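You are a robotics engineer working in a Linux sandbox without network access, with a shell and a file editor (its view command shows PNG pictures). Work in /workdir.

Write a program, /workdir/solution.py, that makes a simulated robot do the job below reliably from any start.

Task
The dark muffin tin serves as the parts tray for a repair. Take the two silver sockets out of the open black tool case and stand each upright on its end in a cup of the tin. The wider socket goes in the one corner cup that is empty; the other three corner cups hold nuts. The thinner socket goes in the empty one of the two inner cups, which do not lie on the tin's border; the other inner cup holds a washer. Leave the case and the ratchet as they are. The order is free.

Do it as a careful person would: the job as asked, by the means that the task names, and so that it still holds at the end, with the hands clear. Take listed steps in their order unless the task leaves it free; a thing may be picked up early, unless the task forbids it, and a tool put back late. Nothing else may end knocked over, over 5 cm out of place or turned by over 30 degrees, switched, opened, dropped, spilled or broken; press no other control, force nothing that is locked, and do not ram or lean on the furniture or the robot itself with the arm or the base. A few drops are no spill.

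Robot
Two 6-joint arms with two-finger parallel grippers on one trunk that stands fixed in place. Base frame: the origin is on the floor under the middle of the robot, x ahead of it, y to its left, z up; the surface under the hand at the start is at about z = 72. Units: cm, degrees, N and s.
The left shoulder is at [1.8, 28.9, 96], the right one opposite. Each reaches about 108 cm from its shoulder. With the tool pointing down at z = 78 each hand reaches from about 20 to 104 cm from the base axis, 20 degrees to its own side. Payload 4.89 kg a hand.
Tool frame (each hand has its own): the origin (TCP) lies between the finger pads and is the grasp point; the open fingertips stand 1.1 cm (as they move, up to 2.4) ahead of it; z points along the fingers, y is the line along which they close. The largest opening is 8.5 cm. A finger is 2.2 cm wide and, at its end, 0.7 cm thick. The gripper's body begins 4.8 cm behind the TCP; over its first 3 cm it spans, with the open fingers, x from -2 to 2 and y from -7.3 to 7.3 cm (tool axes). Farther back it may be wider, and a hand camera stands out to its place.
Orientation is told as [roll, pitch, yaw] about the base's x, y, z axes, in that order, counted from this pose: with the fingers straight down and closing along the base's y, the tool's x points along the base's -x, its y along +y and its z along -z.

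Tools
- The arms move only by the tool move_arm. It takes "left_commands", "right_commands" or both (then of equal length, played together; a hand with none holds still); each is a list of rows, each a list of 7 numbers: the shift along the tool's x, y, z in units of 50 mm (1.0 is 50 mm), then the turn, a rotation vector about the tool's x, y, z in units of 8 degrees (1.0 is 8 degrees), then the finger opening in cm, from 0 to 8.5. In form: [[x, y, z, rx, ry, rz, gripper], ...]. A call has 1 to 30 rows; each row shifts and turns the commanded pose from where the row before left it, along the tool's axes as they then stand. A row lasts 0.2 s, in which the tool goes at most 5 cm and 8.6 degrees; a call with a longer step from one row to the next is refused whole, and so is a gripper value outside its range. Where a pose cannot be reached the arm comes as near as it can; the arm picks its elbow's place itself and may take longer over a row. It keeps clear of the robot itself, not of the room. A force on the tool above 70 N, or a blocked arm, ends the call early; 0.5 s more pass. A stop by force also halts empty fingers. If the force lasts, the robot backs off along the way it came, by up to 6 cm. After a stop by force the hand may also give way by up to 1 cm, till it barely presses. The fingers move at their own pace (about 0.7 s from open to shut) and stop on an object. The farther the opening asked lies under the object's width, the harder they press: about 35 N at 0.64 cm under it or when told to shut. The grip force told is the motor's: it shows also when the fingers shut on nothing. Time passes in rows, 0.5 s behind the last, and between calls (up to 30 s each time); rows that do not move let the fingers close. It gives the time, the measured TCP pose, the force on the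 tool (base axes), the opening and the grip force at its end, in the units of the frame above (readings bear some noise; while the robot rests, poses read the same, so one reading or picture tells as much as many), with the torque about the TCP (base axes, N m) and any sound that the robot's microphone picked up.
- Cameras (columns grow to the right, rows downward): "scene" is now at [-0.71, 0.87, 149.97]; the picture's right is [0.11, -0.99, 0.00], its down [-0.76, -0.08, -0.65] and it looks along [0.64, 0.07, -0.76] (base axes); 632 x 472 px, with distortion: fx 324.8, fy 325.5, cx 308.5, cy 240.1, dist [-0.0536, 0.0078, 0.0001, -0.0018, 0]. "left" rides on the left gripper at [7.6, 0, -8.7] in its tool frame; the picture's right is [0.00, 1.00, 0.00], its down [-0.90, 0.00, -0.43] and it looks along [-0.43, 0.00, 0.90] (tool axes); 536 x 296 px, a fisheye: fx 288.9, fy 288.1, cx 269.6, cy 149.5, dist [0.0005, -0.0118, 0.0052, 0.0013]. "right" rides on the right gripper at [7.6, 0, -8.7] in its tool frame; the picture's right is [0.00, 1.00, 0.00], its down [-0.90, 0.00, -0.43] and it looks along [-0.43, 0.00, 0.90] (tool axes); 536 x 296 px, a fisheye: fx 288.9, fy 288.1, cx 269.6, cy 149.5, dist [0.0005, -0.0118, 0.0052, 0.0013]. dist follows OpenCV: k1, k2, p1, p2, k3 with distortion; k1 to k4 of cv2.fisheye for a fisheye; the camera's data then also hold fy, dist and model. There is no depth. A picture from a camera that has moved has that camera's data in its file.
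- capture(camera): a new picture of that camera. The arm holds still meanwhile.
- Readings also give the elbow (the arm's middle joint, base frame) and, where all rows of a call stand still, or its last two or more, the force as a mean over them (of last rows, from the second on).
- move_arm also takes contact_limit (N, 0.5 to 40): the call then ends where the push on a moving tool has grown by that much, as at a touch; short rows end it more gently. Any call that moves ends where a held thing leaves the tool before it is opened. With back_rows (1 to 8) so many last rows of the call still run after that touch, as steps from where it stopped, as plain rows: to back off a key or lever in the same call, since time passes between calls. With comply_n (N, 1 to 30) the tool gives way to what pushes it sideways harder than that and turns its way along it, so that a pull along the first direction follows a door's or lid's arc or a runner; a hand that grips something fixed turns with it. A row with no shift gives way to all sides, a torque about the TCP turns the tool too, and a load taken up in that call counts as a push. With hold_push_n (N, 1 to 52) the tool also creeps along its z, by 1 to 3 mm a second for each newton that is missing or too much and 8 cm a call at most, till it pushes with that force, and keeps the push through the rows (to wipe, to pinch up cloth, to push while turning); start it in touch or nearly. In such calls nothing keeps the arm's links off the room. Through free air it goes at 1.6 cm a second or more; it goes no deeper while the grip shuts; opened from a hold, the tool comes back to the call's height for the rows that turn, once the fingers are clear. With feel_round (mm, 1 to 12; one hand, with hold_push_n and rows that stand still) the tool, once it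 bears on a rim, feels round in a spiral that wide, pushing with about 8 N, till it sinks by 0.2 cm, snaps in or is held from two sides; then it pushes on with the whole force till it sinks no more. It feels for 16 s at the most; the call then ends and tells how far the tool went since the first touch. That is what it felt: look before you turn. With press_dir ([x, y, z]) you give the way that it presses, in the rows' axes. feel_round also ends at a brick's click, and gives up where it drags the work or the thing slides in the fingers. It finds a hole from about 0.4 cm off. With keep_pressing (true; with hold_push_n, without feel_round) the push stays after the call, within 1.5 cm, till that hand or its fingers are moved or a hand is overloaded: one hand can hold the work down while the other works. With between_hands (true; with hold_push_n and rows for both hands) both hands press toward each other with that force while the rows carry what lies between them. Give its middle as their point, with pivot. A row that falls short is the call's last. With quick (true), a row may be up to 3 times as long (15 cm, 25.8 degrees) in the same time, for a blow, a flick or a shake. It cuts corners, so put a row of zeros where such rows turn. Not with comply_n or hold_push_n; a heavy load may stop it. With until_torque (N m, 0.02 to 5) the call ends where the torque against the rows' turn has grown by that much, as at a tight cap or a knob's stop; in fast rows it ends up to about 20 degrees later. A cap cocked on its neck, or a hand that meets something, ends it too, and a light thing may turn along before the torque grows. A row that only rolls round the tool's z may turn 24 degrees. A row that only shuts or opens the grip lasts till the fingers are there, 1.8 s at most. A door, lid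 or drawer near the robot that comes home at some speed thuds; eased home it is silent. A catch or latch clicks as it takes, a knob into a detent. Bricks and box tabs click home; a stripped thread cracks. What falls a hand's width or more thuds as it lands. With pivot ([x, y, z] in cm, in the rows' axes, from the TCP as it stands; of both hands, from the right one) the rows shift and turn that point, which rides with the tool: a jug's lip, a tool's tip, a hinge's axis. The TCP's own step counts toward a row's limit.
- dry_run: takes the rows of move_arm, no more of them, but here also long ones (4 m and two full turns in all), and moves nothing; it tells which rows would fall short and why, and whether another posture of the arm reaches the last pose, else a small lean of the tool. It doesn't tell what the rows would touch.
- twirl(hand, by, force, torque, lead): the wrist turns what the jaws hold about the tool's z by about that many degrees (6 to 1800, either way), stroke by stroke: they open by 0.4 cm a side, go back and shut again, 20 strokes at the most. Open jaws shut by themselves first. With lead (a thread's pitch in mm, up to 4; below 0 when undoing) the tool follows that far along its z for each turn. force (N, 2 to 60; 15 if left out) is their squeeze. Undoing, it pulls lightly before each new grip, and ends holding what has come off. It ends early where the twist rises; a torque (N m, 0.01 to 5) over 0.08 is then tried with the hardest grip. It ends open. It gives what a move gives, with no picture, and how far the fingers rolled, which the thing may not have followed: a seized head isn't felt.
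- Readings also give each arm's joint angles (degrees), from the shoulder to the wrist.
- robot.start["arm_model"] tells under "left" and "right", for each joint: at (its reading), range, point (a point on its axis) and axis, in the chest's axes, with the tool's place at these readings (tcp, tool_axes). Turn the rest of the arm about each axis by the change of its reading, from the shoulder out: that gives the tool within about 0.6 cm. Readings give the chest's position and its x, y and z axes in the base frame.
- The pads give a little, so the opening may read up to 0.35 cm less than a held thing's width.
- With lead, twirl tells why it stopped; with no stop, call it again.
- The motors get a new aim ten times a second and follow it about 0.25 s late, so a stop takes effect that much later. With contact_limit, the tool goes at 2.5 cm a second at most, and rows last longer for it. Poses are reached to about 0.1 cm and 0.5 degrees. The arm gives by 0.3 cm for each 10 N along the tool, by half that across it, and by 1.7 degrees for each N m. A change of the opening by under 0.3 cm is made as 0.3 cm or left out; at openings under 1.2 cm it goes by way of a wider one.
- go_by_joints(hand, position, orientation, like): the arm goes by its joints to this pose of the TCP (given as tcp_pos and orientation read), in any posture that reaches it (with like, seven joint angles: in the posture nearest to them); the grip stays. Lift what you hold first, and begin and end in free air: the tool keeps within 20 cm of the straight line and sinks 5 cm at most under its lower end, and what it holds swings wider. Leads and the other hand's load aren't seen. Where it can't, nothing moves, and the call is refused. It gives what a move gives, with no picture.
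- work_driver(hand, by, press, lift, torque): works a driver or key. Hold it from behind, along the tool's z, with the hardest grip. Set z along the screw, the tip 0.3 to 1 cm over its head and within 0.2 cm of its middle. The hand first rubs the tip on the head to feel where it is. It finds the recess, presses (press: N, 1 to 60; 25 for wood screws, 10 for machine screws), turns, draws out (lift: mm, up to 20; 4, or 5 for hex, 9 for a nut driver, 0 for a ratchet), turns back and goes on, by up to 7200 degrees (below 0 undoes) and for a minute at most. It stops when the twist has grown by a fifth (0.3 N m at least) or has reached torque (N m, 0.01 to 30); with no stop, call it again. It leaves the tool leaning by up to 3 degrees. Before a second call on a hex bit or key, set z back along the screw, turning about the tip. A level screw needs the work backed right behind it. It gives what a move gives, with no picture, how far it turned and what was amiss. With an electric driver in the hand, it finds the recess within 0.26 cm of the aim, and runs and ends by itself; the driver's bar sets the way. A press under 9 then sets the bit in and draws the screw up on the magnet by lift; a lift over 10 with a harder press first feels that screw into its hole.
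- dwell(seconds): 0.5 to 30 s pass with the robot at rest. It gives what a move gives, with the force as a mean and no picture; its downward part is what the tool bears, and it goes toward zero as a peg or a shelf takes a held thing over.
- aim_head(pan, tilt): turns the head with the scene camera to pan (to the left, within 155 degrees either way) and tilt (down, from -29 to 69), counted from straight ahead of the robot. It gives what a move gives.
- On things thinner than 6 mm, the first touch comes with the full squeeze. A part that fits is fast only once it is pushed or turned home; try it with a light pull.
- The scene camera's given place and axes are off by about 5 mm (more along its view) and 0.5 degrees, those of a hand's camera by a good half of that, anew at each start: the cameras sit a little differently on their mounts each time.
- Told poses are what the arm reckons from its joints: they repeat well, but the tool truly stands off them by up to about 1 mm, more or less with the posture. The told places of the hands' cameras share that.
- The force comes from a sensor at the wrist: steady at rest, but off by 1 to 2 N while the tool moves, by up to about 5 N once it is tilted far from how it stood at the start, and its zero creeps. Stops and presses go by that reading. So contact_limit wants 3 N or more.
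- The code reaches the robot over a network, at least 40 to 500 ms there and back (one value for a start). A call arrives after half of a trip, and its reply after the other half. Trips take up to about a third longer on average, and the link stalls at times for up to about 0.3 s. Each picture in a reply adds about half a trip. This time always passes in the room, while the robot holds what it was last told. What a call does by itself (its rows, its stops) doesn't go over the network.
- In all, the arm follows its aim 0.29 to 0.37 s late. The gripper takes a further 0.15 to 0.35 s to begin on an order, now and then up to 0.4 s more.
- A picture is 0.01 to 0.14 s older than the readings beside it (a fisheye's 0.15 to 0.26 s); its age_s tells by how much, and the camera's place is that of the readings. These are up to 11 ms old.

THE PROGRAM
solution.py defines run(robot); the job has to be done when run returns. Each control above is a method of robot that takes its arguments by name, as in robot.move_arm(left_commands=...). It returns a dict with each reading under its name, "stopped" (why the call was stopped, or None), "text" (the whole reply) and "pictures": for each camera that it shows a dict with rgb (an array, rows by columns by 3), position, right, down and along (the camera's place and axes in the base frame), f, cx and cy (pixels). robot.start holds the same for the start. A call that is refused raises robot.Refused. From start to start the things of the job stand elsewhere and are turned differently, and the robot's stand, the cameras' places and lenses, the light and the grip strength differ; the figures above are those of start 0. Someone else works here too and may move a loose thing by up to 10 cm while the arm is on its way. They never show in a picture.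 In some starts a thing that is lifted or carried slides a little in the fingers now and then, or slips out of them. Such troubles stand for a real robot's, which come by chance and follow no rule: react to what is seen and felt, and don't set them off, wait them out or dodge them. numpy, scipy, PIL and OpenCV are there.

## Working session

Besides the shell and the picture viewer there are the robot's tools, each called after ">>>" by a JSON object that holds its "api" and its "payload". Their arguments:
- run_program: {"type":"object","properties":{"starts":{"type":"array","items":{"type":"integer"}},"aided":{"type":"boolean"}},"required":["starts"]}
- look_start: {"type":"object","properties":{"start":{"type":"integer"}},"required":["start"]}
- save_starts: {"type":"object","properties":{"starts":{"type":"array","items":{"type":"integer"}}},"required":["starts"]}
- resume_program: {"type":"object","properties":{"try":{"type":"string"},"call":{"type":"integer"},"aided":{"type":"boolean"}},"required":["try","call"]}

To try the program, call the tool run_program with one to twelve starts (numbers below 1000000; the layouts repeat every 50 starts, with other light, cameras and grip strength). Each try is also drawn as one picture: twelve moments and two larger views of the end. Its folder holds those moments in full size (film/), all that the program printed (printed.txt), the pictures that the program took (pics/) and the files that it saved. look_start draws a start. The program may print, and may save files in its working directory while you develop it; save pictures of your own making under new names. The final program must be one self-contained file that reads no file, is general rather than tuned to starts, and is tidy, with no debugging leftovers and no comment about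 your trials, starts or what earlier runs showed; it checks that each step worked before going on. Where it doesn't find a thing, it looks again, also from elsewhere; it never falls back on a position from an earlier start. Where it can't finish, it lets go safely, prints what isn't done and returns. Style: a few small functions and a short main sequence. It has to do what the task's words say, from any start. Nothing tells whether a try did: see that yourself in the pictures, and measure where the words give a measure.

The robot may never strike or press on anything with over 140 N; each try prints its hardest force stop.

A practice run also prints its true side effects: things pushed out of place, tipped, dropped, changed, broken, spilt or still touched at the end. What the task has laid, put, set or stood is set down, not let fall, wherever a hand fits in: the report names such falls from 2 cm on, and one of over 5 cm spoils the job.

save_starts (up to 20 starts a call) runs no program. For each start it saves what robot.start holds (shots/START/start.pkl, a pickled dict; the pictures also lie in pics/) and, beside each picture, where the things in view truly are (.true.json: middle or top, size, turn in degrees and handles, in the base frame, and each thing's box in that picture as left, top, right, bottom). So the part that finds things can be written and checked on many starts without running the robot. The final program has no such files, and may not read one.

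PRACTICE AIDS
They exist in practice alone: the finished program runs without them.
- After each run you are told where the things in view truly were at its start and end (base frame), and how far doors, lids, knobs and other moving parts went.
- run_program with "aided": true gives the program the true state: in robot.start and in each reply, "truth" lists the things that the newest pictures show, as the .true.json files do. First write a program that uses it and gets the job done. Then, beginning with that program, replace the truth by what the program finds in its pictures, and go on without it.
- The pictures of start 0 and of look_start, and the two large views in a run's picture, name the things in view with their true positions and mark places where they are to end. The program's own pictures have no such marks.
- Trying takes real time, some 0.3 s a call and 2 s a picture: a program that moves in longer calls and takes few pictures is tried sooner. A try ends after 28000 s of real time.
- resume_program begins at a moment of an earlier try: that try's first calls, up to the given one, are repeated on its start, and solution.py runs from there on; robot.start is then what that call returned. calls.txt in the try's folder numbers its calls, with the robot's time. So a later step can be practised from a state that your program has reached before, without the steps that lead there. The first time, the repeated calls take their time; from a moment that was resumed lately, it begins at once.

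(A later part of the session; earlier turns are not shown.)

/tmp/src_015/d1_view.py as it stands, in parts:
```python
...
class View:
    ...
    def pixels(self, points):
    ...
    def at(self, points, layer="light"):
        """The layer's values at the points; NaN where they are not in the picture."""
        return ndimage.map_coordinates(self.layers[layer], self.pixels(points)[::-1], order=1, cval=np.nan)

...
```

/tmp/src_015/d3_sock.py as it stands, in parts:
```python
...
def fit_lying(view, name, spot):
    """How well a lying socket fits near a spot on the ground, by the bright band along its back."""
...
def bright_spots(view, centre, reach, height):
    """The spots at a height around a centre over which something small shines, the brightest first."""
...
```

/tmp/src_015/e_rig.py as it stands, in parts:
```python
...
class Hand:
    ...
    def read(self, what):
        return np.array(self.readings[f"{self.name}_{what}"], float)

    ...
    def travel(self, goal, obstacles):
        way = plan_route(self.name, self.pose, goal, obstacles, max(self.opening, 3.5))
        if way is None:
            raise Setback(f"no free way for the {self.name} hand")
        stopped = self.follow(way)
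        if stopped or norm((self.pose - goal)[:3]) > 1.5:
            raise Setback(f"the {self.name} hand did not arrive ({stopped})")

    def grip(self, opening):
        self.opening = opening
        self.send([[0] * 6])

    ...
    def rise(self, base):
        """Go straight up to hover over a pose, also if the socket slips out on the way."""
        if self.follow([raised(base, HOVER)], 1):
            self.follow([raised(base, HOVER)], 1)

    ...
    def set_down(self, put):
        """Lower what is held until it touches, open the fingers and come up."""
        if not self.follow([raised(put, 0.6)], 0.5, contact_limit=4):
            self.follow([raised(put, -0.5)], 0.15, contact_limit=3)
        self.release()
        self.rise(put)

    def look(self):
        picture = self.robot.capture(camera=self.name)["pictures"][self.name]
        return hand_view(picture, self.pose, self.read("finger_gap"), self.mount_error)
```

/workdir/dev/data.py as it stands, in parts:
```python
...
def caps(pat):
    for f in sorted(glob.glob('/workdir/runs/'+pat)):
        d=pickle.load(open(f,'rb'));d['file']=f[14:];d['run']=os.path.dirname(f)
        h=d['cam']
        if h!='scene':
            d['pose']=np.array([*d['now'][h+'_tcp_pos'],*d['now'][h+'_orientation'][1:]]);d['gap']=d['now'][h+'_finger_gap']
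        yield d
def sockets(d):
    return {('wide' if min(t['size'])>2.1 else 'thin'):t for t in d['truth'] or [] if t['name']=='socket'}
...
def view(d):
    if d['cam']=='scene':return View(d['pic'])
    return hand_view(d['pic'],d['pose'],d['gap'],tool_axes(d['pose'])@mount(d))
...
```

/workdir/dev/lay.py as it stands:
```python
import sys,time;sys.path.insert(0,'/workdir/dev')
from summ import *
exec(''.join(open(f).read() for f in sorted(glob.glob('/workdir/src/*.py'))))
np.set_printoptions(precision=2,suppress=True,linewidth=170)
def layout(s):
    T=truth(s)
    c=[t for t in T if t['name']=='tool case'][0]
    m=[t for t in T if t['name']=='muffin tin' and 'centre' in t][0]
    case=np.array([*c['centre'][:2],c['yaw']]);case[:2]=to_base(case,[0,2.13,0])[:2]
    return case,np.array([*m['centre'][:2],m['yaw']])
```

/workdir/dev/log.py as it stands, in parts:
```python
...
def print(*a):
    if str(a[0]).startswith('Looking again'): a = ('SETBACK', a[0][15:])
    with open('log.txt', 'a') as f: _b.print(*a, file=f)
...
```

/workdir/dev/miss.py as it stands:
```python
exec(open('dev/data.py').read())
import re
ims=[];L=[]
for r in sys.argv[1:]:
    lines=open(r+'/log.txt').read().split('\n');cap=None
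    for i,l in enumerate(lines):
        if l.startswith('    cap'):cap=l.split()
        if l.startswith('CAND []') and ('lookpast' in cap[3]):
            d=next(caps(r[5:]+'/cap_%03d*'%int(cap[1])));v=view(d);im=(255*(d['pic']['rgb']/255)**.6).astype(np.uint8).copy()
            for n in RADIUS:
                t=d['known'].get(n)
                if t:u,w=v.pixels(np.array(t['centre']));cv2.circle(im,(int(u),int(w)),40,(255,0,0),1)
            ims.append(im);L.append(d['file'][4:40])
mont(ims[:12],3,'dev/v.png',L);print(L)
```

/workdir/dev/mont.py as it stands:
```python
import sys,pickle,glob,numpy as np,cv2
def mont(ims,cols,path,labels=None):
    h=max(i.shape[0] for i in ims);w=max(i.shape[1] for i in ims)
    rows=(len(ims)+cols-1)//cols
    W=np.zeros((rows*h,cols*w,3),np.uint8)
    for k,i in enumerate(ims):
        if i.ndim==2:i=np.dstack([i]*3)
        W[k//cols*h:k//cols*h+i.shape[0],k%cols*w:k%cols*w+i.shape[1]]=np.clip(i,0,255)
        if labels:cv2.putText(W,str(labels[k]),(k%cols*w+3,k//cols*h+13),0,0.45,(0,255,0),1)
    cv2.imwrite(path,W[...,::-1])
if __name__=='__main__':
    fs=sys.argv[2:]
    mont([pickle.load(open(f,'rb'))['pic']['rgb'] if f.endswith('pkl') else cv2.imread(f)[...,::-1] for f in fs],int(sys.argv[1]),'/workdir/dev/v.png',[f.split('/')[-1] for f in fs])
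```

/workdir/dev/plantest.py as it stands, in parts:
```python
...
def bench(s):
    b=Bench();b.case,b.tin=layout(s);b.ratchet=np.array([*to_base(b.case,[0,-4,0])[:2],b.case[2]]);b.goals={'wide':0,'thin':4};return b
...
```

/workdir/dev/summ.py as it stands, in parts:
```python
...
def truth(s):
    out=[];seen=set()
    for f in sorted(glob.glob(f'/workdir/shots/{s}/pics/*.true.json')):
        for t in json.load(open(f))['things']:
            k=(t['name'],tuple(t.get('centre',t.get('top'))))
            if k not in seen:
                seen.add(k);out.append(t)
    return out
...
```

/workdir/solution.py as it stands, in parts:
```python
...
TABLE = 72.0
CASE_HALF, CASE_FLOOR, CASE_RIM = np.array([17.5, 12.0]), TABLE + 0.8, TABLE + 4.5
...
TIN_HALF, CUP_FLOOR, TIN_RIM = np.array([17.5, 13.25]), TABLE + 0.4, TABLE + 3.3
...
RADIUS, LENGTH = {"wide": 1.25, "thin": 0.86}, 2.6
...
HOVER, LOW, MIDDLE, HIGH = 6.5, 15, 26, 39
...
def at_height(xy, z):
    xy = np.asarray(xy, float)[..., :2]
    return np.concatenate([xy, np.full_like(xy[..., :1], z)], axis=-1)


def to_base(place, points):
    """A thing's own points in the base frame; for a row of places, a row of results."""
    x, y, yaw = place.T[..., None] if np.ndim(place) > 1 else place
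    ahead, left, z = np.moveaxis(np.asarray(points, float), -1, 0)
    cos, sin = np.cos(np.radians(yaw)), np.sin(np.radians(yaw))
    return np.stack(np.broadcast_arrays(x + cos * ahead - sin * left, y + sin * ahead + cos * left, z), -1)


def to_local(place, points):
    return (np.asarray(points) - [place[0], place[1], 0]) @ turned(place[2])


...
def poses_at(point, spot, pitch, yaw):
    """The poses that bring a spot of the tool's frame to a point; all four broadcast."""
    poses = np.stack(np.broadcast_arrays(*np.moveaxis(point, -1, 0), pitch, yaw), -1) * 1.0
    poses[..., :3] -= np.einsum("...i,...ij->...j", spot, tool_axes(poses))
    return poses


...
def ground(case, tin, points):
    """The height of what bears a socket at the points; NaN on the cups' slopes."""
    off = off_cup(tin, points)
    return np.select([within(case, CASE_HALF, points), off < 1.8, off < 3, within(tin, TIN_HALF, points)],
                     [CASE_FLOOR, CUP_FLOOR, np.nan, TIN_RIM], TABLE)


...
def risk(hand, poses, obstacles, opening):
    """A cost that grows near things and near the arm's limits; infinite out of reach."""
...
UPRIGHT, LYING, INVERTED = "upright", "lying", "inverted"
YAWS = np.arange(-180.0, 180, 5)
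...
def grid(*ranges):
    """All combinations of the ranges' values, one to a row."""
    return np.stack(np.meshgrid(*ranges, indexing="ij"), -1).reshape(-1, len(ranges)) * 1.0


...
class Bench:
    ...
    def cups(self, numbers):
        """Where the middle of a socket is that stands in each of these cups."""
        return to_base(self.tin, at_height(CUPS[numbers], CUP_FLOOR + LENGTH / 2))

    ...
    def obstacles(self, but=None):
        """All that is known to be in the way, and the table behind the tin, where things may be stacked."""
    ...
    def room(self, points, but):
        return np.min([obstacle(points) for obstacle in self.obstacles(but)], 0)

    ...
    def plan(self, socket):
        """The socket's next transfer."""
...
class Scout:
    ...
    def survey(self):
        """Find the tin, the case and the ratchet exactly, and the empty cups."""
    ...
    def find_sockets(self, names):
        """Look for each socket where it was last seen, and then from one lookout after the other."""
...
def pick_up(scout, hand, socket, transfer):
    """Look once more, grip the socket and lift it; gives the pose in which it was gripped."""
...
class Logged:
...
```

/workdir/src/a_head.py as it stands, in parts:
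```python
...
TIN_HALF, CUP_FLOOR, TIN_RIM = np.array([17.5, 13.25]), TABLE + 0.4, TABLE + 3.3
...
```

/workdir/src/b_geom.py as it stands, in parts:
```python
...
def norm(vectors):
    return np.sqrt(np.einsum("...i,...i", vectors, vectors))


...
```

```bash
cd /workdir && sed -i 's/raised(put, 0.6)/raised(put, 0.9)/' src/e_rig.py && cat > dev/stress.py <<'E'

MODES = MODE_LIST
TIME_ALLOWED = 1500
_Scout = Scout
def scatter(robot):
    scout = _Scout(robot); b = scout.bench
    rng = np.random.default_rng(int(abs(robot.start['left_tcp_pos'][0]) * 1000 + robot.start['pictures']['scene']['f'] * 10))
    scout.survey(); scout.find_sockets(list(RADIUS))
    for name in RADIUS:
        mode = rng.choice(MODES)
        for _ in range(2):
            try:
                s = b.sockets[name]
                if s.posture != UPRIGHT: break
                t = b.plan(s); hand = scout.hands[t.hand]; obs = b.obstacles(name); pick = pick_up(scout, hand, s, t)
                best = []
                for k in range(6):
                    if mode == 'tin': p = to_base(b.tin, [rng.uniform(-16, 0), rng.uniform(-12, 4), TIN_RIM + 2.2])
                    if mode == 'cup': p = at_height(b.cups(rng.choice([0, 1, 3, 4])) + rng.normal(size=3) * .7, TIN_RIM + 1.5)
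                    if mode == 'corner': p = to_base(b.case, [rng.uniform(13, 15), rng.uniform(6, 9.5), CASE_RIM + 1])
                    if mode == 'lid': p = to_base(b.case, [rng.uniform(-12, 12), rng.uniform(8, 9.7), CASE_RIM + 1])
                    if mode == 'ratchet': p = to_base(b.case, [rng.uniform(-10, 10), rng.uniform(-3, 0), CASE_RIM + 2])
                    if mode == 'table':
                        for j in range(200):
                            p = at_height((b.case + b.tin) / 2 + rng.normal(size=3) * 7, CASE_RIM + 1)
                            if ground(b.case, b.tin, p) == TABLE and b.room(at_height(p, 74), name) > 1.5: break
                    poses = poses_at(p, t.spot, *grid([pick[3] - 50, pick[3] + 40], YAWS).T); c = risk(hand.name, poses, obs, 4) + np.abs(poses[:, 3]) / 30 + rng.uniform(0, 1, len(poses))
                    best.append((c.min(), poses[c.argmin()]))
                    if c.min() < 6: break
                hand.travel(min(best, key=first)[1], obs); hand.grip(4.5); hand.rise(hand.pose); hand.look()
                print('DROP', name, mode, to_local(b.case, robot.truth[name]['centre']), to_local(b.tin, robot.truth[name]['centre'])[:2], robot.truth[name]['tilt'])
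                break
            except (Setback, KeyError) as e:
                print('DROP failed', e); scout.find_sockets(list(RADIUS))
    return scout
Scout = scatter
E
cat > dev/build.sh <<'E'
cd /workdir
case $1 in
 clean) cat src/*.py > solution.py;;
 log) cat src/*.py dev/log.py > solution.py;;
 *) (cat src/*.py dev/log.py; sed "s/MODE_LIST/'$1'.split(',')/" dev/stress.py) > solution.py;;
esac
python -c "import solution"
E
sh dev/build.sh tin,cup,cup
```

```text
(no output)
```

>>> {"api": "run_program", "payload": {"starts": [70,69,13,79], "aided": true}}

```text
start 70: the program ran to its end; ended at 1604 s after 548 calls; force stops 0; side effects: none; picture: runs/016_start70/film.png
truly, at the start (base frame, cm): socket middle [82.5, 4.3, 74.1], turned -102.0 degrees; muffin tin top [61.7, -12.0, 72.4], turned -90.0 degrees; socket middle [86.5, 22.9, 74.1], turned -102.0 degrees; muffin tin top [70.0, -20.0, 72.4], turned -90.0 degrees; tool case middle [77.3, 18.8, 74.2], turned -102.0 degrees; ratchet middle [75.5, 19.2, 74.4], turned -102.0 degrees; nut middle [61.7, -36.0, 72.8], turned -90.0 degrees; muffin tin middle [70.0, -24.0, 73.6], turned -90.0 degrees; washer middle [70.0, -28.0, 72.5], turned -90.0 degrees; nut middle [78.3, -36.0, 72.8], turned -90.0 degrees; nut middle [78.3, -12.0, 72.8], turned -90.0 degrees; tool case lid middle [94.4, 15.1, 88.3], turned to 100.0 degrees (shut 0.0, open 100.0); printer cable middle [67.7, 59.3, 72.3]; charging cable middle [83.7, 48.7, 72.3]
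truly, at the end (base frame, cm): socket middle [88.5, 13.6, 74.0], turned -15.0 degrees; muffin tin top [61.5, -11.7, 72.4], turned -90.0 degrees; socket middle [77.1, -0.4, 72.8], turned 169.0 degrees; muffin tin top [69.8, -19.7, 72.4], turned -90.0 degrees; tool case middle [77.3, 18.8, 74.2], turned -102.0 degrees; ratchet middle [75.5, 19.2, 74.4], turned -102.0 degrees
truly, parts that move: tool case lid turns from 0 (shut) to 100 (open) degrees: 100 at the start, 100 to 100 on the way, 100 at the end; test page button slides from 0 (shut) to 2 (open) mm: -0 at the start, -0 to -0 on the way, -0 at the end; scanner lid turns from 0 (shut) to 80 (open) degrees: -0 at the start, -0 to -0 on the way, -0 at the end; paper tray slides from 0 (shut) to 225 (open) mm: 0 at the start, 0 to 0 on the way, 0 at the end; copy button slides from 0 (shut) to 2 (open) mm: -0 at the start, -0 to -0 on the way, -0 at the end; printer power button slides from 0 (shut) to 2 (open) mm: -0 at the start, -0 to -0 on the way, -0 at the end

start 69: the program ran to its end; ended at 545 s after 182 calls; force stops 0; side effects: none; picture: runs/016_start69/film.png
truly, at the start (base frame, cm): socket middle [86.2, 28.1, 74.1], turned 24.0 degrees; muffin tin top [71.7, -12.0, 72.4], turned -90.0 degrees; socket middle [68.9, 20.2, 74.1], turned 24.0 degrees; muffin tin top [80.0, -20.0, 72.4], turned -90.0 degrees; tool case middle [77.7, 15.2, 74.2], turned 24.0 degrees; ratchet middle [78.5, 13.5, 74.4], turned 24.0 degrees; nut middle [71.7, -36.0, 72.8], turned -90.0 degrees; muffin tin middle [80.0, -24.0, 73.6], turned -90.0 degrees; washer middle [80.0, -28.0, 72.5], turned -90.0 degrees; nut middle [88.3, -12.0, 72.8], turned -90.0 degrees
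truly, at the end (base frame, cm): socket middle [70.4, -17.6, 73.7], turned 144.0 degrees; muffin tin top [70.4, -17.6, 72.4], turned -86.0 degrees; socket middle [79.1, -24.9, 73.7], turned -172.0 degrees; muffin tin top [79.3, -25.0, 72.4], turned -86.0 degrees; tool case middle [77.7, 15.2, 74.2], turned 24.0 degrees; ratchet middle [78.5, 13.5, 74.4], turned 24.0 degrees; tool case lid middle [70.5, 31.1, 88.3], turned to 100.0 degrees (shut 0.0, open 100.0)
truly, parts that move: tool case lid turns from 0 (shut) to 100 (open) degrees: 100 at the start, 100 to 100 on the way, 100 at the end; test page button slides from 0 (shut) to 2 (open) mm: -0 at the start, -0 to -0 on the way, -0 at the end; paper tray slides from 0 (shut) to 225 (open) mm: 0 at the start, 0 to 0 on the way, 0 at the end

start 13: the program ran to its end; ended at 1700 s after 516 calls; force stops 0; side effects: none; picture: runs/016_start13/film.png
truly, at the start (base frame, cm): socket middle [84.7, 16.5, 74.1], turned -34.0 degrees; muffin tin top [61.7, -12.0, 72.4], turned -90.0 degrees; socket middle [68.9, 27.1, 74.1], turned -34.0 degrees; muffin tin top [70.0, -20.0, 72.4], turned -90.0 degrees; tool case middle [69.3, 17.0, 74.2], turned -34.0 degrees; ratchet middle [68.3, 15.5, 74.4], turned -34.0 degrees; tool case lid middle [79.0, 31.5, 88.3], turned to 100.0 degrees (shut 0.0, open 100.0); muffin tin middle [70.0, -24.0, 73.6], turned -90.0 degrees; nut middle [61.7, -36.0, 72.8], turned -90.0 degrees; washer middle [70.0, -28.0, 72.5], turned -90.0 degrees; nut middle [78.3, -12.0, 72.8], turned -90.0 degrees; nut middle [78.3, -36.0, 72.8], turned -90.0 degrees
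truly, at the end (base frame, cm): socket middle [80.8, 21.2, 74.1], turned -38.0 degrees; muffin tin top [61.7, -12.0, 72.4], turned -90.0 degrees; socket middle [69.8, -19.9, 73.7], turned 148.0 degrees; muffin tin top [70.0, -20.0, 72.4], turned -90.0 degrees; tool case middle [69.3, 17.0, 74.2], turned -34.0 degrees; ratchet middle [68.3, 15.5, 74.4], turned -34.0 degrees
truly, parts that move: tool case lid turns from 0 (shut) to 100 (open) degrees: 100 at the start, 100 to 100 on the way, 100 at the end; test page button slides from 0 (shut) to 2 (open) mm: -0 at the start, -0 to -0 on the way, -0 at the end

start 79: the program ran to its end; ended at 618 s after 227 calls; force stops 0; side effects: none; picture: runs/016_start79/film.png
truly, at the start (base frame, cm): socket middle [73.2, 2.1, 74.1], turned -172.0 degrees; muffin tin top [71.7, -17.0, 72.4], turned -90.0 degrees; socket middle [92.1, 4.7, 74.1], turned -172.0 degrees; muffin tin top [80.0, -25.0, 72.4], turned -90.0 degrees; tool case middle [85.1, 11.9, 74.2], turned -172.0 degrees; ratchet middle [84.9, 13.8, 74.4], turned -172.0 degrees; nut middle [71.7, -41.0, 72.8], turned -90.0 degrees; washer middle [80.0, -33.0, 72.5], turned -90.0 degrees; muffin tin middle [80.0, -29.0, 73.6], turned -90.0 degrees; nut middle [88.3, -41.0, 72.8], turned -90.0 degrees; tool case lid middle [87.4, -5.4, 88.3], turned to 100.0 degrees (shut 0.0, open 100.0); poker set box middle [110.0, -30.5, 81.6], turned -88.0 degrees
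truly, at the end (base frame, cm): socket middle [70.2, -17.2, 73.7], turned -60.0 degrees; muffin tin top [71.0, -17.2, 72.4], turned -89.0 degrees; socket middle [79.4, -25.1, 73.7], turned -112.0 degrees; muffin tin top [79.5, -25.0, 72.4], turned -89.0 degrees; tool case middle [85.1, 11.9, 74.2], turned -172.0 degrees; ratchet middle [84.9, 13.8, 74.4], turned -172.0 degrees
truly, parts that move: tool case lid turns from 0 (shut) to 100 (open) degrees: 100 at the start, 100 to 100 on the way, 100 at the end; test page button slides from 0 (shut) to 2 (open) mm: -0 at the start, -0 to -0 on the way, -0 at the end; paper tray slides from 0 (shut) to 225 (open) mm: 0 at the start, 0 to 0 on the way, 0 at the end; scanner lid turns from 0 (shut) to 80 (open) degrees: -0 at the start, -0 to -0 on the way, -0 at the end; copy button slides from 0 (shut) to 2 (open) mm: -0 at the start, -0 to -0 on the way, -0 at the end
```

```bash
cd /workdir && python dev/brief.py runs/016_* | uniq | cut -c1-150
```

```text
== runs/016_start13
PLAN wide [84.6 16.5 74.1 ] upright yaw=0 cost=6.1 right 2.5 pick=[84.1 16.4 76.2 20 185] put=[60.8 -11.8 75.8 20 150] 5.9s
      TRUTH wide [80.8, 21.2, 74.1] -38.0 tilt 0
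DROP failed the wide is not in the fingers
PLAN wide [80.7 21.3 74.1 ] upright yaw=0 cost=6.3 right 2.5 pick=[80.3 20.9 76.2 -20 45] put=[60.9 -12.5 75.8 -20 45] 5.7s
DROP failed the wide is not where it should be
PLAN thin [68.8 27.1 74.1 ] upright yaw=0 cost=1.8 right 1.7 pick=[68.9 26.6 75.9 20 -70] put=[69.8 -20.5 75.5 20 -70] 6.2s
SLIP 214.2 take rise] r 9 [68.9 26.6 80.3] [-0.4 19.9 -70.1] F [0
      TRUTH thin [66.9, 28.9, 73.6] 55.0 tilt 90
DROP failed the thin is not in the fingers
PLAN wide [80.8 21.2 74.1 ] upright yaw=0 cost=6.3 right 2.5 pick=[80.4 20.8 76.2 -20 45] put=[60.9 -12.5 75.8 -20 45] 4.6s
SETBACK the wide is not where it should be.
T PLAN thin [66.6 28.7 73.6] lying yaw=145.0 cost=18.4 right 2.6 pick=[66.4 28.4 75.6 -10 55] put=[72.3 21.9 75.6 -10 70] 13.3s
      TRUTH thin [72.6, 22.5, 73.6] 68.0 tilt 89
T PLAN thin [72.5 22.2 73.6] lying yaw=160.0 cost=9.8 right 1.7 pick=[71.5 22.5 75.5 -30 -20] put=[62.1 28.5 75.6 41.5 -50] 14.0s
PLAN thin [61.4 29.3 74.1 ] upright yaw=0 cost=1.3 right 1.7 pick=[61.6 29.0 76.0 15 -60] put=[70.3 -20.3 75.6 15 -60] 6.6s
      TRUTH thin [61.5, 29.3, 80.5] -30.0 tilt 0
SLIP 465.0 travel] r 17 [64.5 12.4 82.2] [0.2 15.2 -60.0] F [-0.2
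      TRUTH thin [71.4, 21.3, 73.6] -80.0 tilt 90
PLAN wide [80.7 21.2 74.1 ] upright yaw=0 cost=6.3 right 2.5 pick=[80.3 20.8 76.2 -20 45] put=[61.3 -12.3 75.8 -20 45] 5.3s
SETBACK the wide is not where it should be.
T PLAN thin [71.2 21.0 73.6] lying yaw=191.0 cost=10.7 right 1.7 pick=[70.3 20.8 75.5 -20 11] put=[62.2 28.3 75.5 51.5 -50] 13.0s
PLAN thin [61.4 29.3 74.1 ] upright yaw=0 cost=1.3 right 1.7 pick=[61.6 29.0 76.0 15 -60] put=[69.9 -20.4 75.6 15 -60] 6.4s
SLIP 647.0 take rise] r 9 [61.5 29.0 82.5] [0.0 14.6 -60.3] F [0.
      TRUTH thin [60.1, 30.0, 73.6] -79.0 tilt 90
SETBACK the thin is not in the fingers.
PLAN wide [80.6 21.2 74.1 ] upright yaw=0 cost=6.3 right 2.5 pick=[80.3 20.8 76.2 -20 45] put=[61.4 -12.1 75.8 -20 45] 5.6s
SETBACK the wide is not where it should be.
F PLAN thin [59.8 29.8 73.6] lying yaw=195.0 cost=26.1 right 2.6 pick=[60.2 28.4 75.6 -20 105] put=[71.9 20.8 75.6 -20 70] 13.7s
      TRUTH thin [60.3, 30.1, 73.6] -76.0 tilt 90
SLIP 816.4 take rise] r 9 [60.7 28.3 80.4] [0.3 -20.1 104.0] F [-
      TRUTH thin [59.8, 29.8, 73.6] 115.0 tilt 90
SETBACK the thin is not in the fingers.
PLAN wide [80.7 21.2 74.1 ] upright yaw=0 cost=6.3 right 2.5 pick=[80.3 20.8 76.2 -20 45] put=[61.0 -12.6 75.8 -20 45] 5.6s
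SETBACK the wide is not where it should be.
T PLAN thin [59.7 29.6 73.6] lying yaw=206.0 cost=21.6 right 2.6 pick=[60.2 28.5 75.6 -10 116] put=[71.9 21.2 75.6 -10 70] 12.8s
      TRUTH thin [60.0, 30.0, 73.6] 116.0 tilt 90
SLIP 955.0 take rise] r 9 [60.5 28.6 80.5] [-0.1 -9.9 114.8] F [0
      TRUTH thin [60.7, 28.8, 73.6] -30.0 tilt 90
SETBACK the thin is not in the fingers.
PLAN wide [80.7 21.2 74.1 ] upright yaw=0 cost=6.3 right 2.5 pick=[80.3 20.8 76.2 -20 45] put=[60.9 -12.5 75.8 -20 45] 3.9s
SETBACK the wide is not where it should be.
F PLAN thin [60.6 28.8 73.6] lying yaw=60.0 cost=18.8 right 2.6 pick=[60.9 28.6 75.6 -10 150] put=[64.9 26.9 75.6 -10 40] 13.2s
      TRUTH thin [65.2, 27.2, 73.7] -140.0 tilt 89
T PLAN thin [65.2 26.9 73.6] lying yaw=130.0 cost=12.9 left 1.7 pick=[64.6 27.5 75.5 -20 -50] put=[69.5 23.2 75.5 51.5 -65] 14.2s
PLAN thin [69.1 24.0 74.1 ] upright yaw=0 cost=1.3 right 1.7 pick=[69.2 23.7 76.0 15 -75] put=[69.8 -20.4 75.6 15 -75] 7.6s
SLIP 1196.0 take rise] r 9 [69.1 23.7 81.3] [0.1 15.0 -75.1] F [-
      TRUTH thin [72.2, 26.0, 73.6] 66.0 tilt 90
SETBACK the thin is not in the fingers.
PLAN wide [80.6 21.1 74.1 ] upright yaw=0 cost=6.3 right 2.5 pick=[80.2 20.7 76.2 -20 45] put=[60.9 -12.5 75.8 -20 45] 5.0s
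SETBACK the wide is not where it should be.
T PLAN thin [72.0 25.7 73.6] lying yaw=337.0 cost=18.6 right 2.6 pick=[71.9 25.4 75.6 -10 67] put=[64.9 26.9 75.6 -10 40] 12.4s
      TRUTH thin [65.6, 27.5, 79.9] 40.0 tilt 90
SLIP 1340.0 set_down] r 14 [64.9 26.9 77.7] [-0.3 -10.2 40.0] F [
      TRUTH thin [65.1, 28.0, 73.6] 39.0 tilt 90
T PLAN thin [64.9 27.9 73.6] lying yaw=306.0 cost=9.5 right 1.7 pick=[65.7 26.9 75.2 55 -54] put=[69.5 -18.9 75.3 -16.5 -55] 12.9s
      TRUTH thin [64.8, 27.8, 73.6] 39.0 tilt 90
SLIP 1391.9 take rise] r 9 [65.4 27.1 81.7] [0.3 54.8 -50.6] F [0
      TRUTH thin [63.7, 32.2, 73.6] -103.0 tilt 90
SETBACK the thin is not in the fingers.
PLAN wide [80.7 21.2 74.1 ] upright yaw=0 cost=6.3 right 2.5 pick=[80.3 20.8 76.2 -20 45] put=[60.9 -12.4 75.8 -20 45] 5.4s
SETBACK the wide is not where it should be.
T PLAN thin [63.3 32.0 73.6] lying yaw=164.0 cost=23.6 right 2.6 pick=[63.2 31.7 75.6 -10 74] put=[72.3 21.8 75.6 -10 70] 13.6s
      TRUTH thin [72.6, 22.4, 73.6] -110.0 tilt 90
T PLAN thin [72.6 22.1 73.6] lying yaw=160.0 cost=9.8 right 1.7 pick=[71.7 22.5 75.5 -30 -20] put=[62.1 28.4 75.6 41.5 -50] 14.0s
PLAN thin [61.3 29.2 74.1 ] upright yaw=0 cost=1.3 right 1.7 pick=[61.5 28.9 76.0 15 -60] put=[69.9 -20.4 75.6 15 -60] 6.4s
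PLAN wide [80.7 21.2 74.1 ] upright yaw=0 cost=6.3 right 2.5 pick=[80.3 20.8 76.2 -20 45] put=[61.0 -12.5 75.8 -20 45] 5.7s
SETBACK the wide is not where it should be.
Not done: the wide does not stand in its cup.
The thin stands in its cup.
== runs/016_start69
PLAN wide [86.3 28.1 74.1 ] upright yaw=0 cost=16.8 right 2.5 pick=[85.6 27.2 75.8 45 -130] put=[75.4 19.8 75.8 45 -90] 4.0s
      TRUTH washer [79.9, -32.9, 72.5] -86.0 tilt 0
DROP wide cup [-12.6 -31.3 73.6 ] [-7.3 -1.4] 90
PLAN thin [68.9 20.2 74.1 ] upright yaw=0 cost=1.8 right 1.7 pick=[68.9 20.1 76.0 -5 100] put=[79.8 -20 75.6 -5 100] 4.0s
SLIP 152.9 take rise] r 9 [68.8 20.0 81.4] [-0.2 -5.0 100.0] F [-
      TRUTH thin [68.0, 18.6, 73.6] -24.0 tilt 90
DROP failed the thin is not in the fingers
F PLAN wide [78.8 -17.0 73.6] lying yaw=182.0 cost=31.9 right 2.5 pick=[78.4 -17.0 75.6 -10 2] put=[75.0 20.6 76.0 -10 85] 7.6s
278.9 pick_up take] r 16 [78.5 -16.9 77.5] [-0.1 -10.2 4.0] F [-1.4 0.5 2.9] gap 4.5 0.3 [" 13 right hand: asked
283.3 pick_up take] r 7 [78.4 -16.9 76.9] [0.3 -10.1 4.0] F [-0.4 0.7 2.5] gap 4.2 0.0 [" 4 right hand: asked
287.4 pick_up take] r 6 [78.4 -16.9 77.0] [-0.2 -10.1 4.0] F [-0.9 -0.9 1.8] gap 3.8 0.5 [" 3 right hand: asked
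291.8 pick_up take] r 6 [78.5 -16.9 76.5] [-0.1 -10.1 4.0] F [0.5 0.0 -0.8] gap 3.3 0.2 [" 4 right hand: asked
296.3 pick_up take] r 5 [78.5 -16.9 76.0] [-0.1 -9.9 4.1] F [0.3 -1.0 -0.4] gap 2.9 0.1 [" 5 right hand: asked
      TRUTH wide [75.2, 20.3, 74.0] -5.0 tilt 90
T PLAN wide [75.3 20.2 74.0] lying yaw=264.0 cost=14.0 right 2.5 pick=[75.2 19.1 75.5 30 -96] put=[74.3 20.4 75.7 -35.8 35] 7.6s
PLAN wide [74.7 20.7 74.1 ] upright yaw=0 cost=4.9 right 2.5 pick=[74.6 20.3 76.2 15 -105] put=[70.3 -17.9 75.8 15 -105] 4.2s
      TRUTH wide [70.4, -17.6, 73.7] 144.0 tilt 0
T PLAN thin [68.0 18.6 73.6] lying yaw=245.0 cost=10.6 right 1.7 pick=[67.5 17.5 75.5 40 -115] put=[73.9 20.1 75.7 -31.5 35] 8.3s
PLAN thin [74.7 20.6 74.1 ] upright yaw=0 cost=1.4 right 1.7 pick=[74.6 20.2 76.0 15 -105] put=[79.2 -25.3 75.6 15 -105] 5.0s
The wide stands in its cup.
The thin stands in its cup.
== runs/016_start70
PLAN wide [82.4 4.3 74.1 ] upright yaw=0 cost=5.4 left 2.5 pick=[82.2 4.8 76.2 20 115] put=[61.6 -11.3 75.8 20 100] 5.4s
      TRUTH wide [62.3, -11.8, 73.6] -71.0 tilt 90
DROP wide tin [33.1 -10.2 73.6 ] [-12.1 -7.7] 90
PLAN thin [86.4 22.9 74.1 ] upright yaw=0 cost=1.7 left 1.7 pick=[86.2 22.9 76.0 -5 -15] put=[69.8 -19.9 75.6 -5 -15] 4.7s
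DROP failed the thin is not where it should be
PLAN thin [86.5 22.9 74.1 ] upright yaw=0 cost=1.8 left 1.7 pick=[86.4 22.9 76.0 -5 -15] put=[69.8 -19.9 75.6 -5 -15] 4.4s
      TRUTH thin [69.8, -20.1, 73.2] -2.0 tilt 90
DROP thin cup [39.6 -1.1 73.2 ] [-3.8 -0.2 ] 90
T PLAN wide [61.5 -11.7 73.6] lying yaw=199.0 cost=30.2 left 2.5 pick=[61.2 -11.8 75.6 -10 19] put=[83.2 17.3 76.0 -10 65] 9.7s
314.3 pick_up take] l 16 [61.2 -11.8 77.5] [0.5 -9.9 17.8] F [0.0 0.8 2.5] gap 4.5 0.3 [" 13 left hand: asked
318.5 pick_up take] l 7 [61.2 -11.9 76.9] [0.0 -9.7 17.9] F [0.5 -1.0 1.9] gap 4.2 0.1 [" 4 left hand: asked
322.6 pick_up take] l 6 [61.2 -11.9 77.0] [0.5 -9.9 17.9] F [-0.4 1.1 1.9] gap 3.7 0.3 [" 3 left hand: asked
326.7 pick_up take] l 6 [61.2 -11.8 77.0] [-0.2 -10.2 18.0] F [-0.5 0.2 1.8] gap 3.4 0.1 [" 3 left hand: asked
331.0 pick_up take] l 6 [61.2 -11.8 76.5] [0.0 -9.7 17.9] F [0.8 0.0 0.2] gap 3.0 0.0 [" 4 left hand: asked
      TRUTH wide [83.7, 18.3, 74.0] -25.0 tilt 90
T PLAN wide [83.5 18.5 74.0] lying yaw=246.0 cost=11.3 left 2.5 pick=[83.0 17.3 75.3 50 -114] put=[61.8 -11.1 75.3 -15.8 -115] 11.9s
      TRUTH wide [83.5, 18.3, 74.0] -21.0 tilt 90
SLIP 385.2 take rise] l 9 [83.0 17.2 80.0] [0.1 50.0 -111.0] F [-
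      TRUTH wide [86.7, 22.4, 74.0] -54.0 tilt 90
SETBACK the wide is not in the fingers.
T PLAN thin [69.8 -19.6 73.2] lying yaw=88.0 cost=17.3 left 1.7 pick=[69.8 -18.9 75.1 -15 -92] put=[82.7 16.0 75.4 56.5 -115] 11.6s
461.9 pick_up take] l 16 [69.9 -18.8 77.6] [0.0 -14.9 -92.1] F [0.5 -0.3 0.2] gap 4.5 0.5 [" 12 left hand: asked
466.0 pick_up take] l 8 [69.9 -18.9 77.6] [-0.1 -14.9 -92.1] F [0.6 -1.0 0.6] gap 4.0 0.1 [" 3 left hand: asked
470.3 pick_up take] l 8 [69.9 -19.0 77.0] [0.0 -15.1 -92.0] F [0.7 -0.3 1.6] gap 3.8 0.0 [" 4 left hand: asked
474.4 pick_up take] l 7 [69.8 -18.8 77.1] [0.1 -15.1 -92.0] F [0.0 0.0 0.6] gap 3.4 0.4 [" 3 left hand: asked
478.7 pick_up take] l 7 [69.9 -18.9 76.7] [0.2 -15.2 -92.0] F [-0.1 -2.0 -0.3] gap 3.0 0.2 [" 4 left hand: asked
482.9 pick_up take] l 6 [69.8 -18.9 76.3] [-0.4 -15.2 -91.9] F [-0.9 -0.2 -0.9] gap 2.7 0.1 [" 4 left hand: asked
487.2 pick_up take] l 5 [69.8 -19.0 75.6] [0.1 -15.2 -92.0] F [0.1 -1.1 -0.1] gap 2.3 0.2 [" 4 left hand: asked
      TRUTH thin [69.8, -19.8, 79.5] -2.0 tilt 90
SLIP 498.0 travel] l 13 [76.7 -0.4 81.7] [-0.2 22.3 -104.4] F [-0
      TRUTH thin [77.1, -0.4, 72.8] 169.0 tilt 90
F PLAN wide [86.5 22.6 74.0] lying yaw=37.0 cost=20.2 left 2.6 pick=[86.3 22.9 76.0 -10 -53] put=[81.9 13.0 76.0 -10 0] 10.8s
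      TRUTH wide [86.5, 22.3, 80.4] -55.0 tilt 90
SLIP 725.9 travel] l 10 [84.3 18.8 82.5] [-0.2 -10.1 -32.0] F [0.
      TRUTH wide [86.4, 20.2, 74.0] -18.0 tilt 90
SETBACK the thin is not to be seen.
T PLAN wide [86.1 20.1 74.0] lying yaw=255.0 cost=19.8 left 2.6 pick=[86.1 20.1 75.8 0 -15] put=[83.5 17.7 75.8 0 -25] 9.5s
SLIP 1073.3 take rise] l 9 [85.9 20.1 82.2] [-0.3 -0.1 -16.0] F [
      TRUTH wide [89.0, 19.9, 74.0] -170.0 tilt 88
SETBACK the wide is not in the fingers.
SETBACK the thin is not to be seen.
T PLAN wide [88.8 19.8 74.0] lying yaw=98.0 cost=22.2 left 2.6 pick=[88.1 19.7 76.0 -20 8] put=[81.7 13.4 76.0 -20 0] 10.2s
      TRUTH wide [89.2, 19.9, 80.3] -177.0 tilt 90
SLIP 1441.3 travel] l 5 [81.7 13.5 82.5] [0.3 -19.8 -0.3] F [0.9 
      TRUTH wide [88.5, 13.5, 74.1] -16.0 tilt 89
Not done: the wide does not stand in its cup.
Not done: the thin does not stand in its cup.
== runs/016_start79
PLAN wide [73.1 2.0 74.1 ] upright yaw=0 cost=7.1 left 2.5 pick=[73.5 2.4 76.2 20 45] put=[70.7 -17.1 75.8 20 -170] 4.2s
      TRUTH wide [71.4, -17.3, 73.6] 111.0 tilt 90
DROP wide cup [17.2 24.8 73.6 ] [-11.7 -8.2] 90
PLAN thin [92.0 4.5 74.1 ] upright yaw=0 cost=13.2 left 1.7 pick=[91.9 5.1 75.9 25 100] put=[72.2 8.1 75.9 25 40] 3.7s
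      TRUTH thin [71.8, -23.9, 73.2] 81.0 tilt 90
DROP thin cup [17.7 31.4 73.2 ] [-5.1 -7.8] 90
T PLAN wide [71.4 -17.2 73.6] lying yaw=202.0 cost=35.6 left 2.5 pick=[71.3 -17.3 75.6 30 -158] put=[72.5 3.9 76.0 30 35] 8.4s
248.6 pick_up take] l 16 [71.2 -17.2 76.9] [-0.1 30.2 -161.9] F [-1.4 2.7 1.0] gap 4.4 0.0 [" 14 left hand: asked
253.1 pick_up take] l 5 [71.3 -17.2 76.9] [0.0 30.1 -161.9] F [-1.3 1.9 0.8] gap 4.1 0.1 [" 3 left hand: asked
257.8 pick_up take] l 6 [71.2 -17.3 76.9] [0.0 30.1 -162.0] F [0.0 0.9 -0.1] gap 3.8 0.0 [" 3 left hand: asked
262.7 pick_up take] l 5 [71.3 -17.3 76.8] [-0.1 30.1 -162.0] F [-0.4 0.8 -0.5] gap 3.4 0.1 [" 3 left hand: asked
267.6 pick_up take] l 5 [71.3 -17.2 75.9] [-0.3 29.6 -162.1] F [-0.9 1.0 -0.8] gap 3.1 0.0 [" 5 left hand: asked
      TRUTH wide [72.4, 3.8, 74.0] -55.0 tilt 90
T PLAN wide [72.3 3.9 74.0] lying yaw=40.0 cost=13.7 left 2.5 pick=[73.2 4.7 75.3 50 40] put=[70.8 -17.2 75.3 -15.8 5] 7.5s
      TRUTH thin [71.8, -23.8, 73.2] 81.0 tilt 90
T PLAN thin [71.5 -25.2 73.2] lying yaw=171.0 cost=24.3 right 1.7 pick=[70.7 -25.1 75.1 -20 -9] put=[75.9 5.7 75.5 51.5 125] 8.5s
387.0 pick_up take] r 16 [70.7 -25.1 77.6] [0.1 -19.9 -10.1] F [0.0 1.2 1.1] gap 4.5 0.1 [" 11 right hand: asked
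391.5 pick_up take] r 8 [70.7 -25.1 77.7] [0.0 -19.9 -10.1] F [0.0 0.6 2.8] gap 4.1 0.3 [" 3 right hand: asked
396.3 pick_up take] r 8 [70.7 -25.0 77.1] [0.2 -19.9 -10.1] F [0.7 2.8 0.9] gap 3.8 0.0 [" 4 right hand: asked
400.7 pick_up take] r 7 [70.7 -25.0 77.1] [0.0 -20.0 -10.1] F [-0.5 1.3 1.2] gap 3.5 0.1 [" 3 right hand: asked
405.5 pick_up take] r 7 [70.7 -25.0 76.9] [0.1 -20.0 -10.1] F [-0.4 0.7 0.4] gap 3.0 0.0 [" 3 right hand: asked
410.2 pick_up take] r 6 [70.7 -25.0 76.5] [0.1 -19.9 -10.1] F [-0.5 1.4 0.7] gap 2.8 0.1 [" 3 right hand: asked
414.6 pick_up take] r 6 [70.7 -25.0 76.5] [0.2 -20.0 -10.1] F [0.4 1.3 2.2] gap 2.3 0.1 [" 3 right hand: asked
419.3 pick_up take] r 6 [70.7 -25.0 76.6] [0.2 -20.0 -10.1] F [0.0 0.9 1.1] gap 2.0 0.1 [" 3 right hand: asked
SETBACK the fingers do not get down around the socket.
T PLAN thin [71.2 -25.2 73.2] lying yaw=175.0 cost=24.0 right 1.7 pick=[70.3 -25.1 75.1 -20 -5] put=[75.9 5.7 75.5 51.5 125] 7.7s
479.1 pick_up take] r 15 [70.3 -25.1 77.6] [-0.3 -19.7 -2.7] F [0.2 1.2 2.4] gap 4.5 0.5 [" 10 right hand: asked
483.8 pick_up take] r 8 [70.3 -25.1 77.6] [0.0 -20.3 -3.0] F [0.3 2.3 1.2] gap 4.1 0.0 [" 3 right hand: asked
488.6 pick_up take] r 8 [70.4 -25.1 77.1] [0.0 -20.0 -3.0] F [1.8 1.6 0.5] gap 3.8 0.1 [" 4 right hand: asked
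493.1 pick_up take] r 7 [70.3 -25.1 77.0] [0.0 -20.3 -3.1] F [0.9 1.3 1.5] gap 3.5 0.0 [" 3 right hand: asked
497.8 pick_up take] r 7 [70.3 -25.1 76.8] [0.0 -20.2 -3.1] F [0.0 1.2 2.1] gap 3.1 0.0 [" 4 right hand: asked
502.6 pick_up take] r 6 [70.3 -25.1 76.2] [0.0 -20.1 -3.0] F [0.0 1.1 0.7] gap 2.7 0.0 [" 4 right hand: asked
      TRUTH thin [71.6, -24.6, 73.2] 89.0 tilt 90
507.5 pick_up take] r 5 [70.4 -25.1 75.5] [0.0 -20.3 -3.1] F [1.5 0.7 -0.1] gap 2.3 0.0 [" 4 right hand: asked
PLAN thin [76.4 5.1 74.1 ] upright yaw=0 cost=4.8 right 1.7 pick=[76.0 4.7 75.9 25 -140] put=[79.1 -25.5 75.5 25 -130] 3.6s
The wide stands in its cup.
The thin stands in its cup.
```

```bash
cd /workdir && python dev/miss.py runs/016_start70 runs/016_start13 >/dev/null; python - <<'E'
import cv2
im=cv2.imread('/workdir/dev/v.png');cv2.imwrite('/workdir/dev/v1.png',im[:296])
exec(open('/workdir/dev/data.py').read())
ims=[];L=[]
for d in caps('016_start70/cap*findsockets*'):
    t=d['known']['thin'];c=np.array(t['centre'])
    if c[2]>73:continue
    v=view(d)
    if np.isnan(v.at(c[None])[0]):continue
    q,S=fit_lying(v,'thin',at_height(c,72));sp=[i for i,p in enumerate(bright_spots(v,c,22,CUP_FLOOR)) if norm((p-c)[:2])<1.5]
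    u,x=v.pixels(c);k=int(1100/norm(v.position-c));im=cv2.getRectSubPix(d['pic']['rgb'],(2*k,2*k),(u,x))
    ims.append(cv2.resize(im,(150,150),interpolation=cv2.INTER_CUBIC));L.append('%.2f %s d%.0f'%(q,sp,norm(v.position-c)))
mont(ims[:30],10,'/workdir/dev/v.png',L)
E
```

```text
(no output)
```

View /workdir/dev/v1.png

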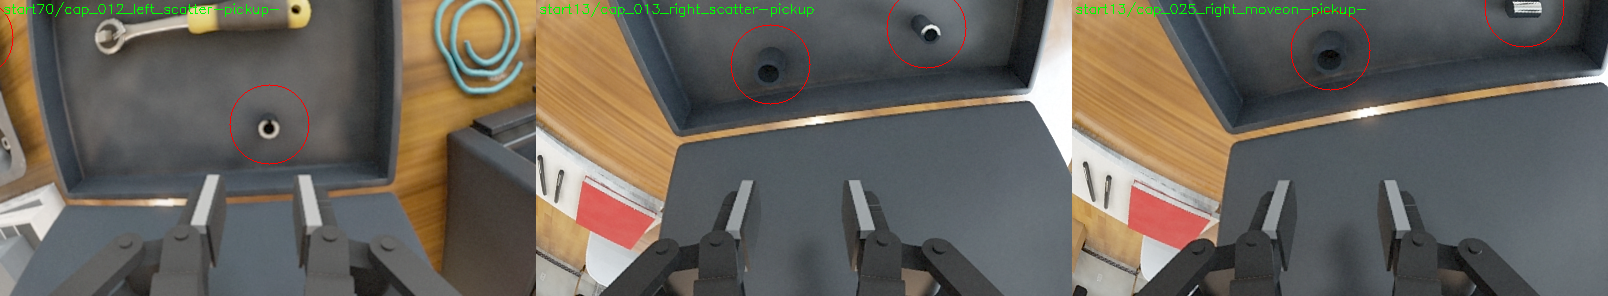

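View /workdir/dev/v.png

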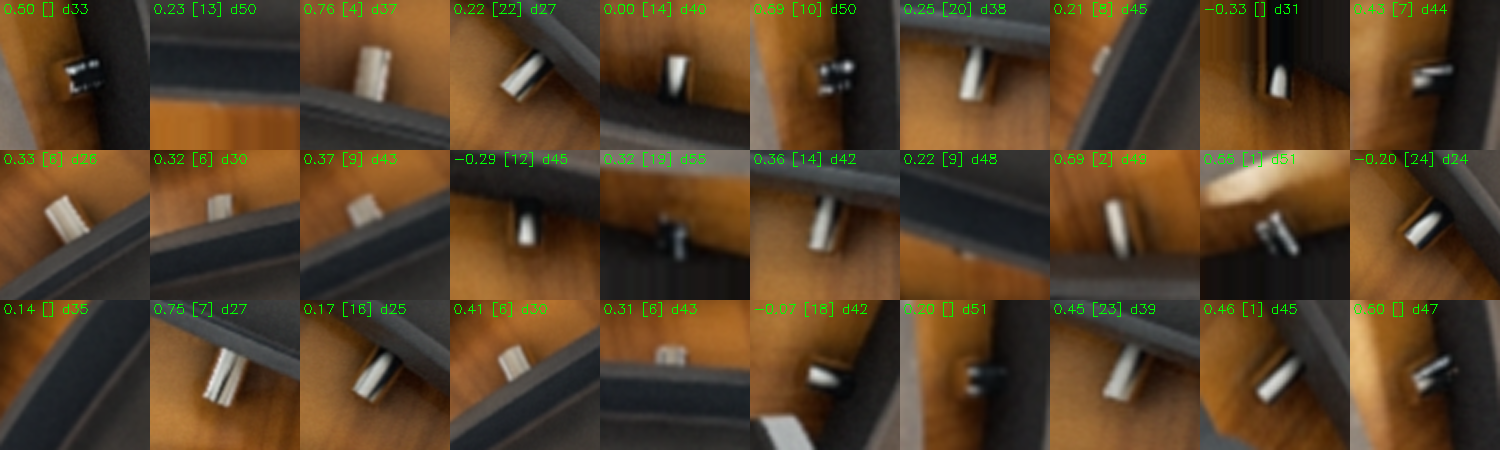

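```bash
cd /workdir && sh dev/build.sh table && cat >> solution.py <<'E'

def gather(robot):
    scout = scatter(robot); rng = np.random.default_rng(1)
    for name in RADIUS:
        c = np.array(robot.truth[name]['centre'])
        if ground(scout.bench.case, scout.bench.tin, c) == CASE_FLOOR or c[2] < 70: continue
        for height, count in [(LOW, 800)] * 2 + [(LOW, 60)] * 5 + [(MIDDLE, 40)] * 3:
            spread = rng.uniform([-0.7, -0.7, 0.88, -15, -100], [0.4, 0.7, 1.12, 35, 100], (count, 5))
            with suppress(Setback):
                scout.look([c + [0, 0, 1]], spread * [height, height, height, 1, 1] + [*c[:2], TABLE, 0, 0])
def run(robot):
    gather(Logged(robot))
E
```

```text
(no output)
```

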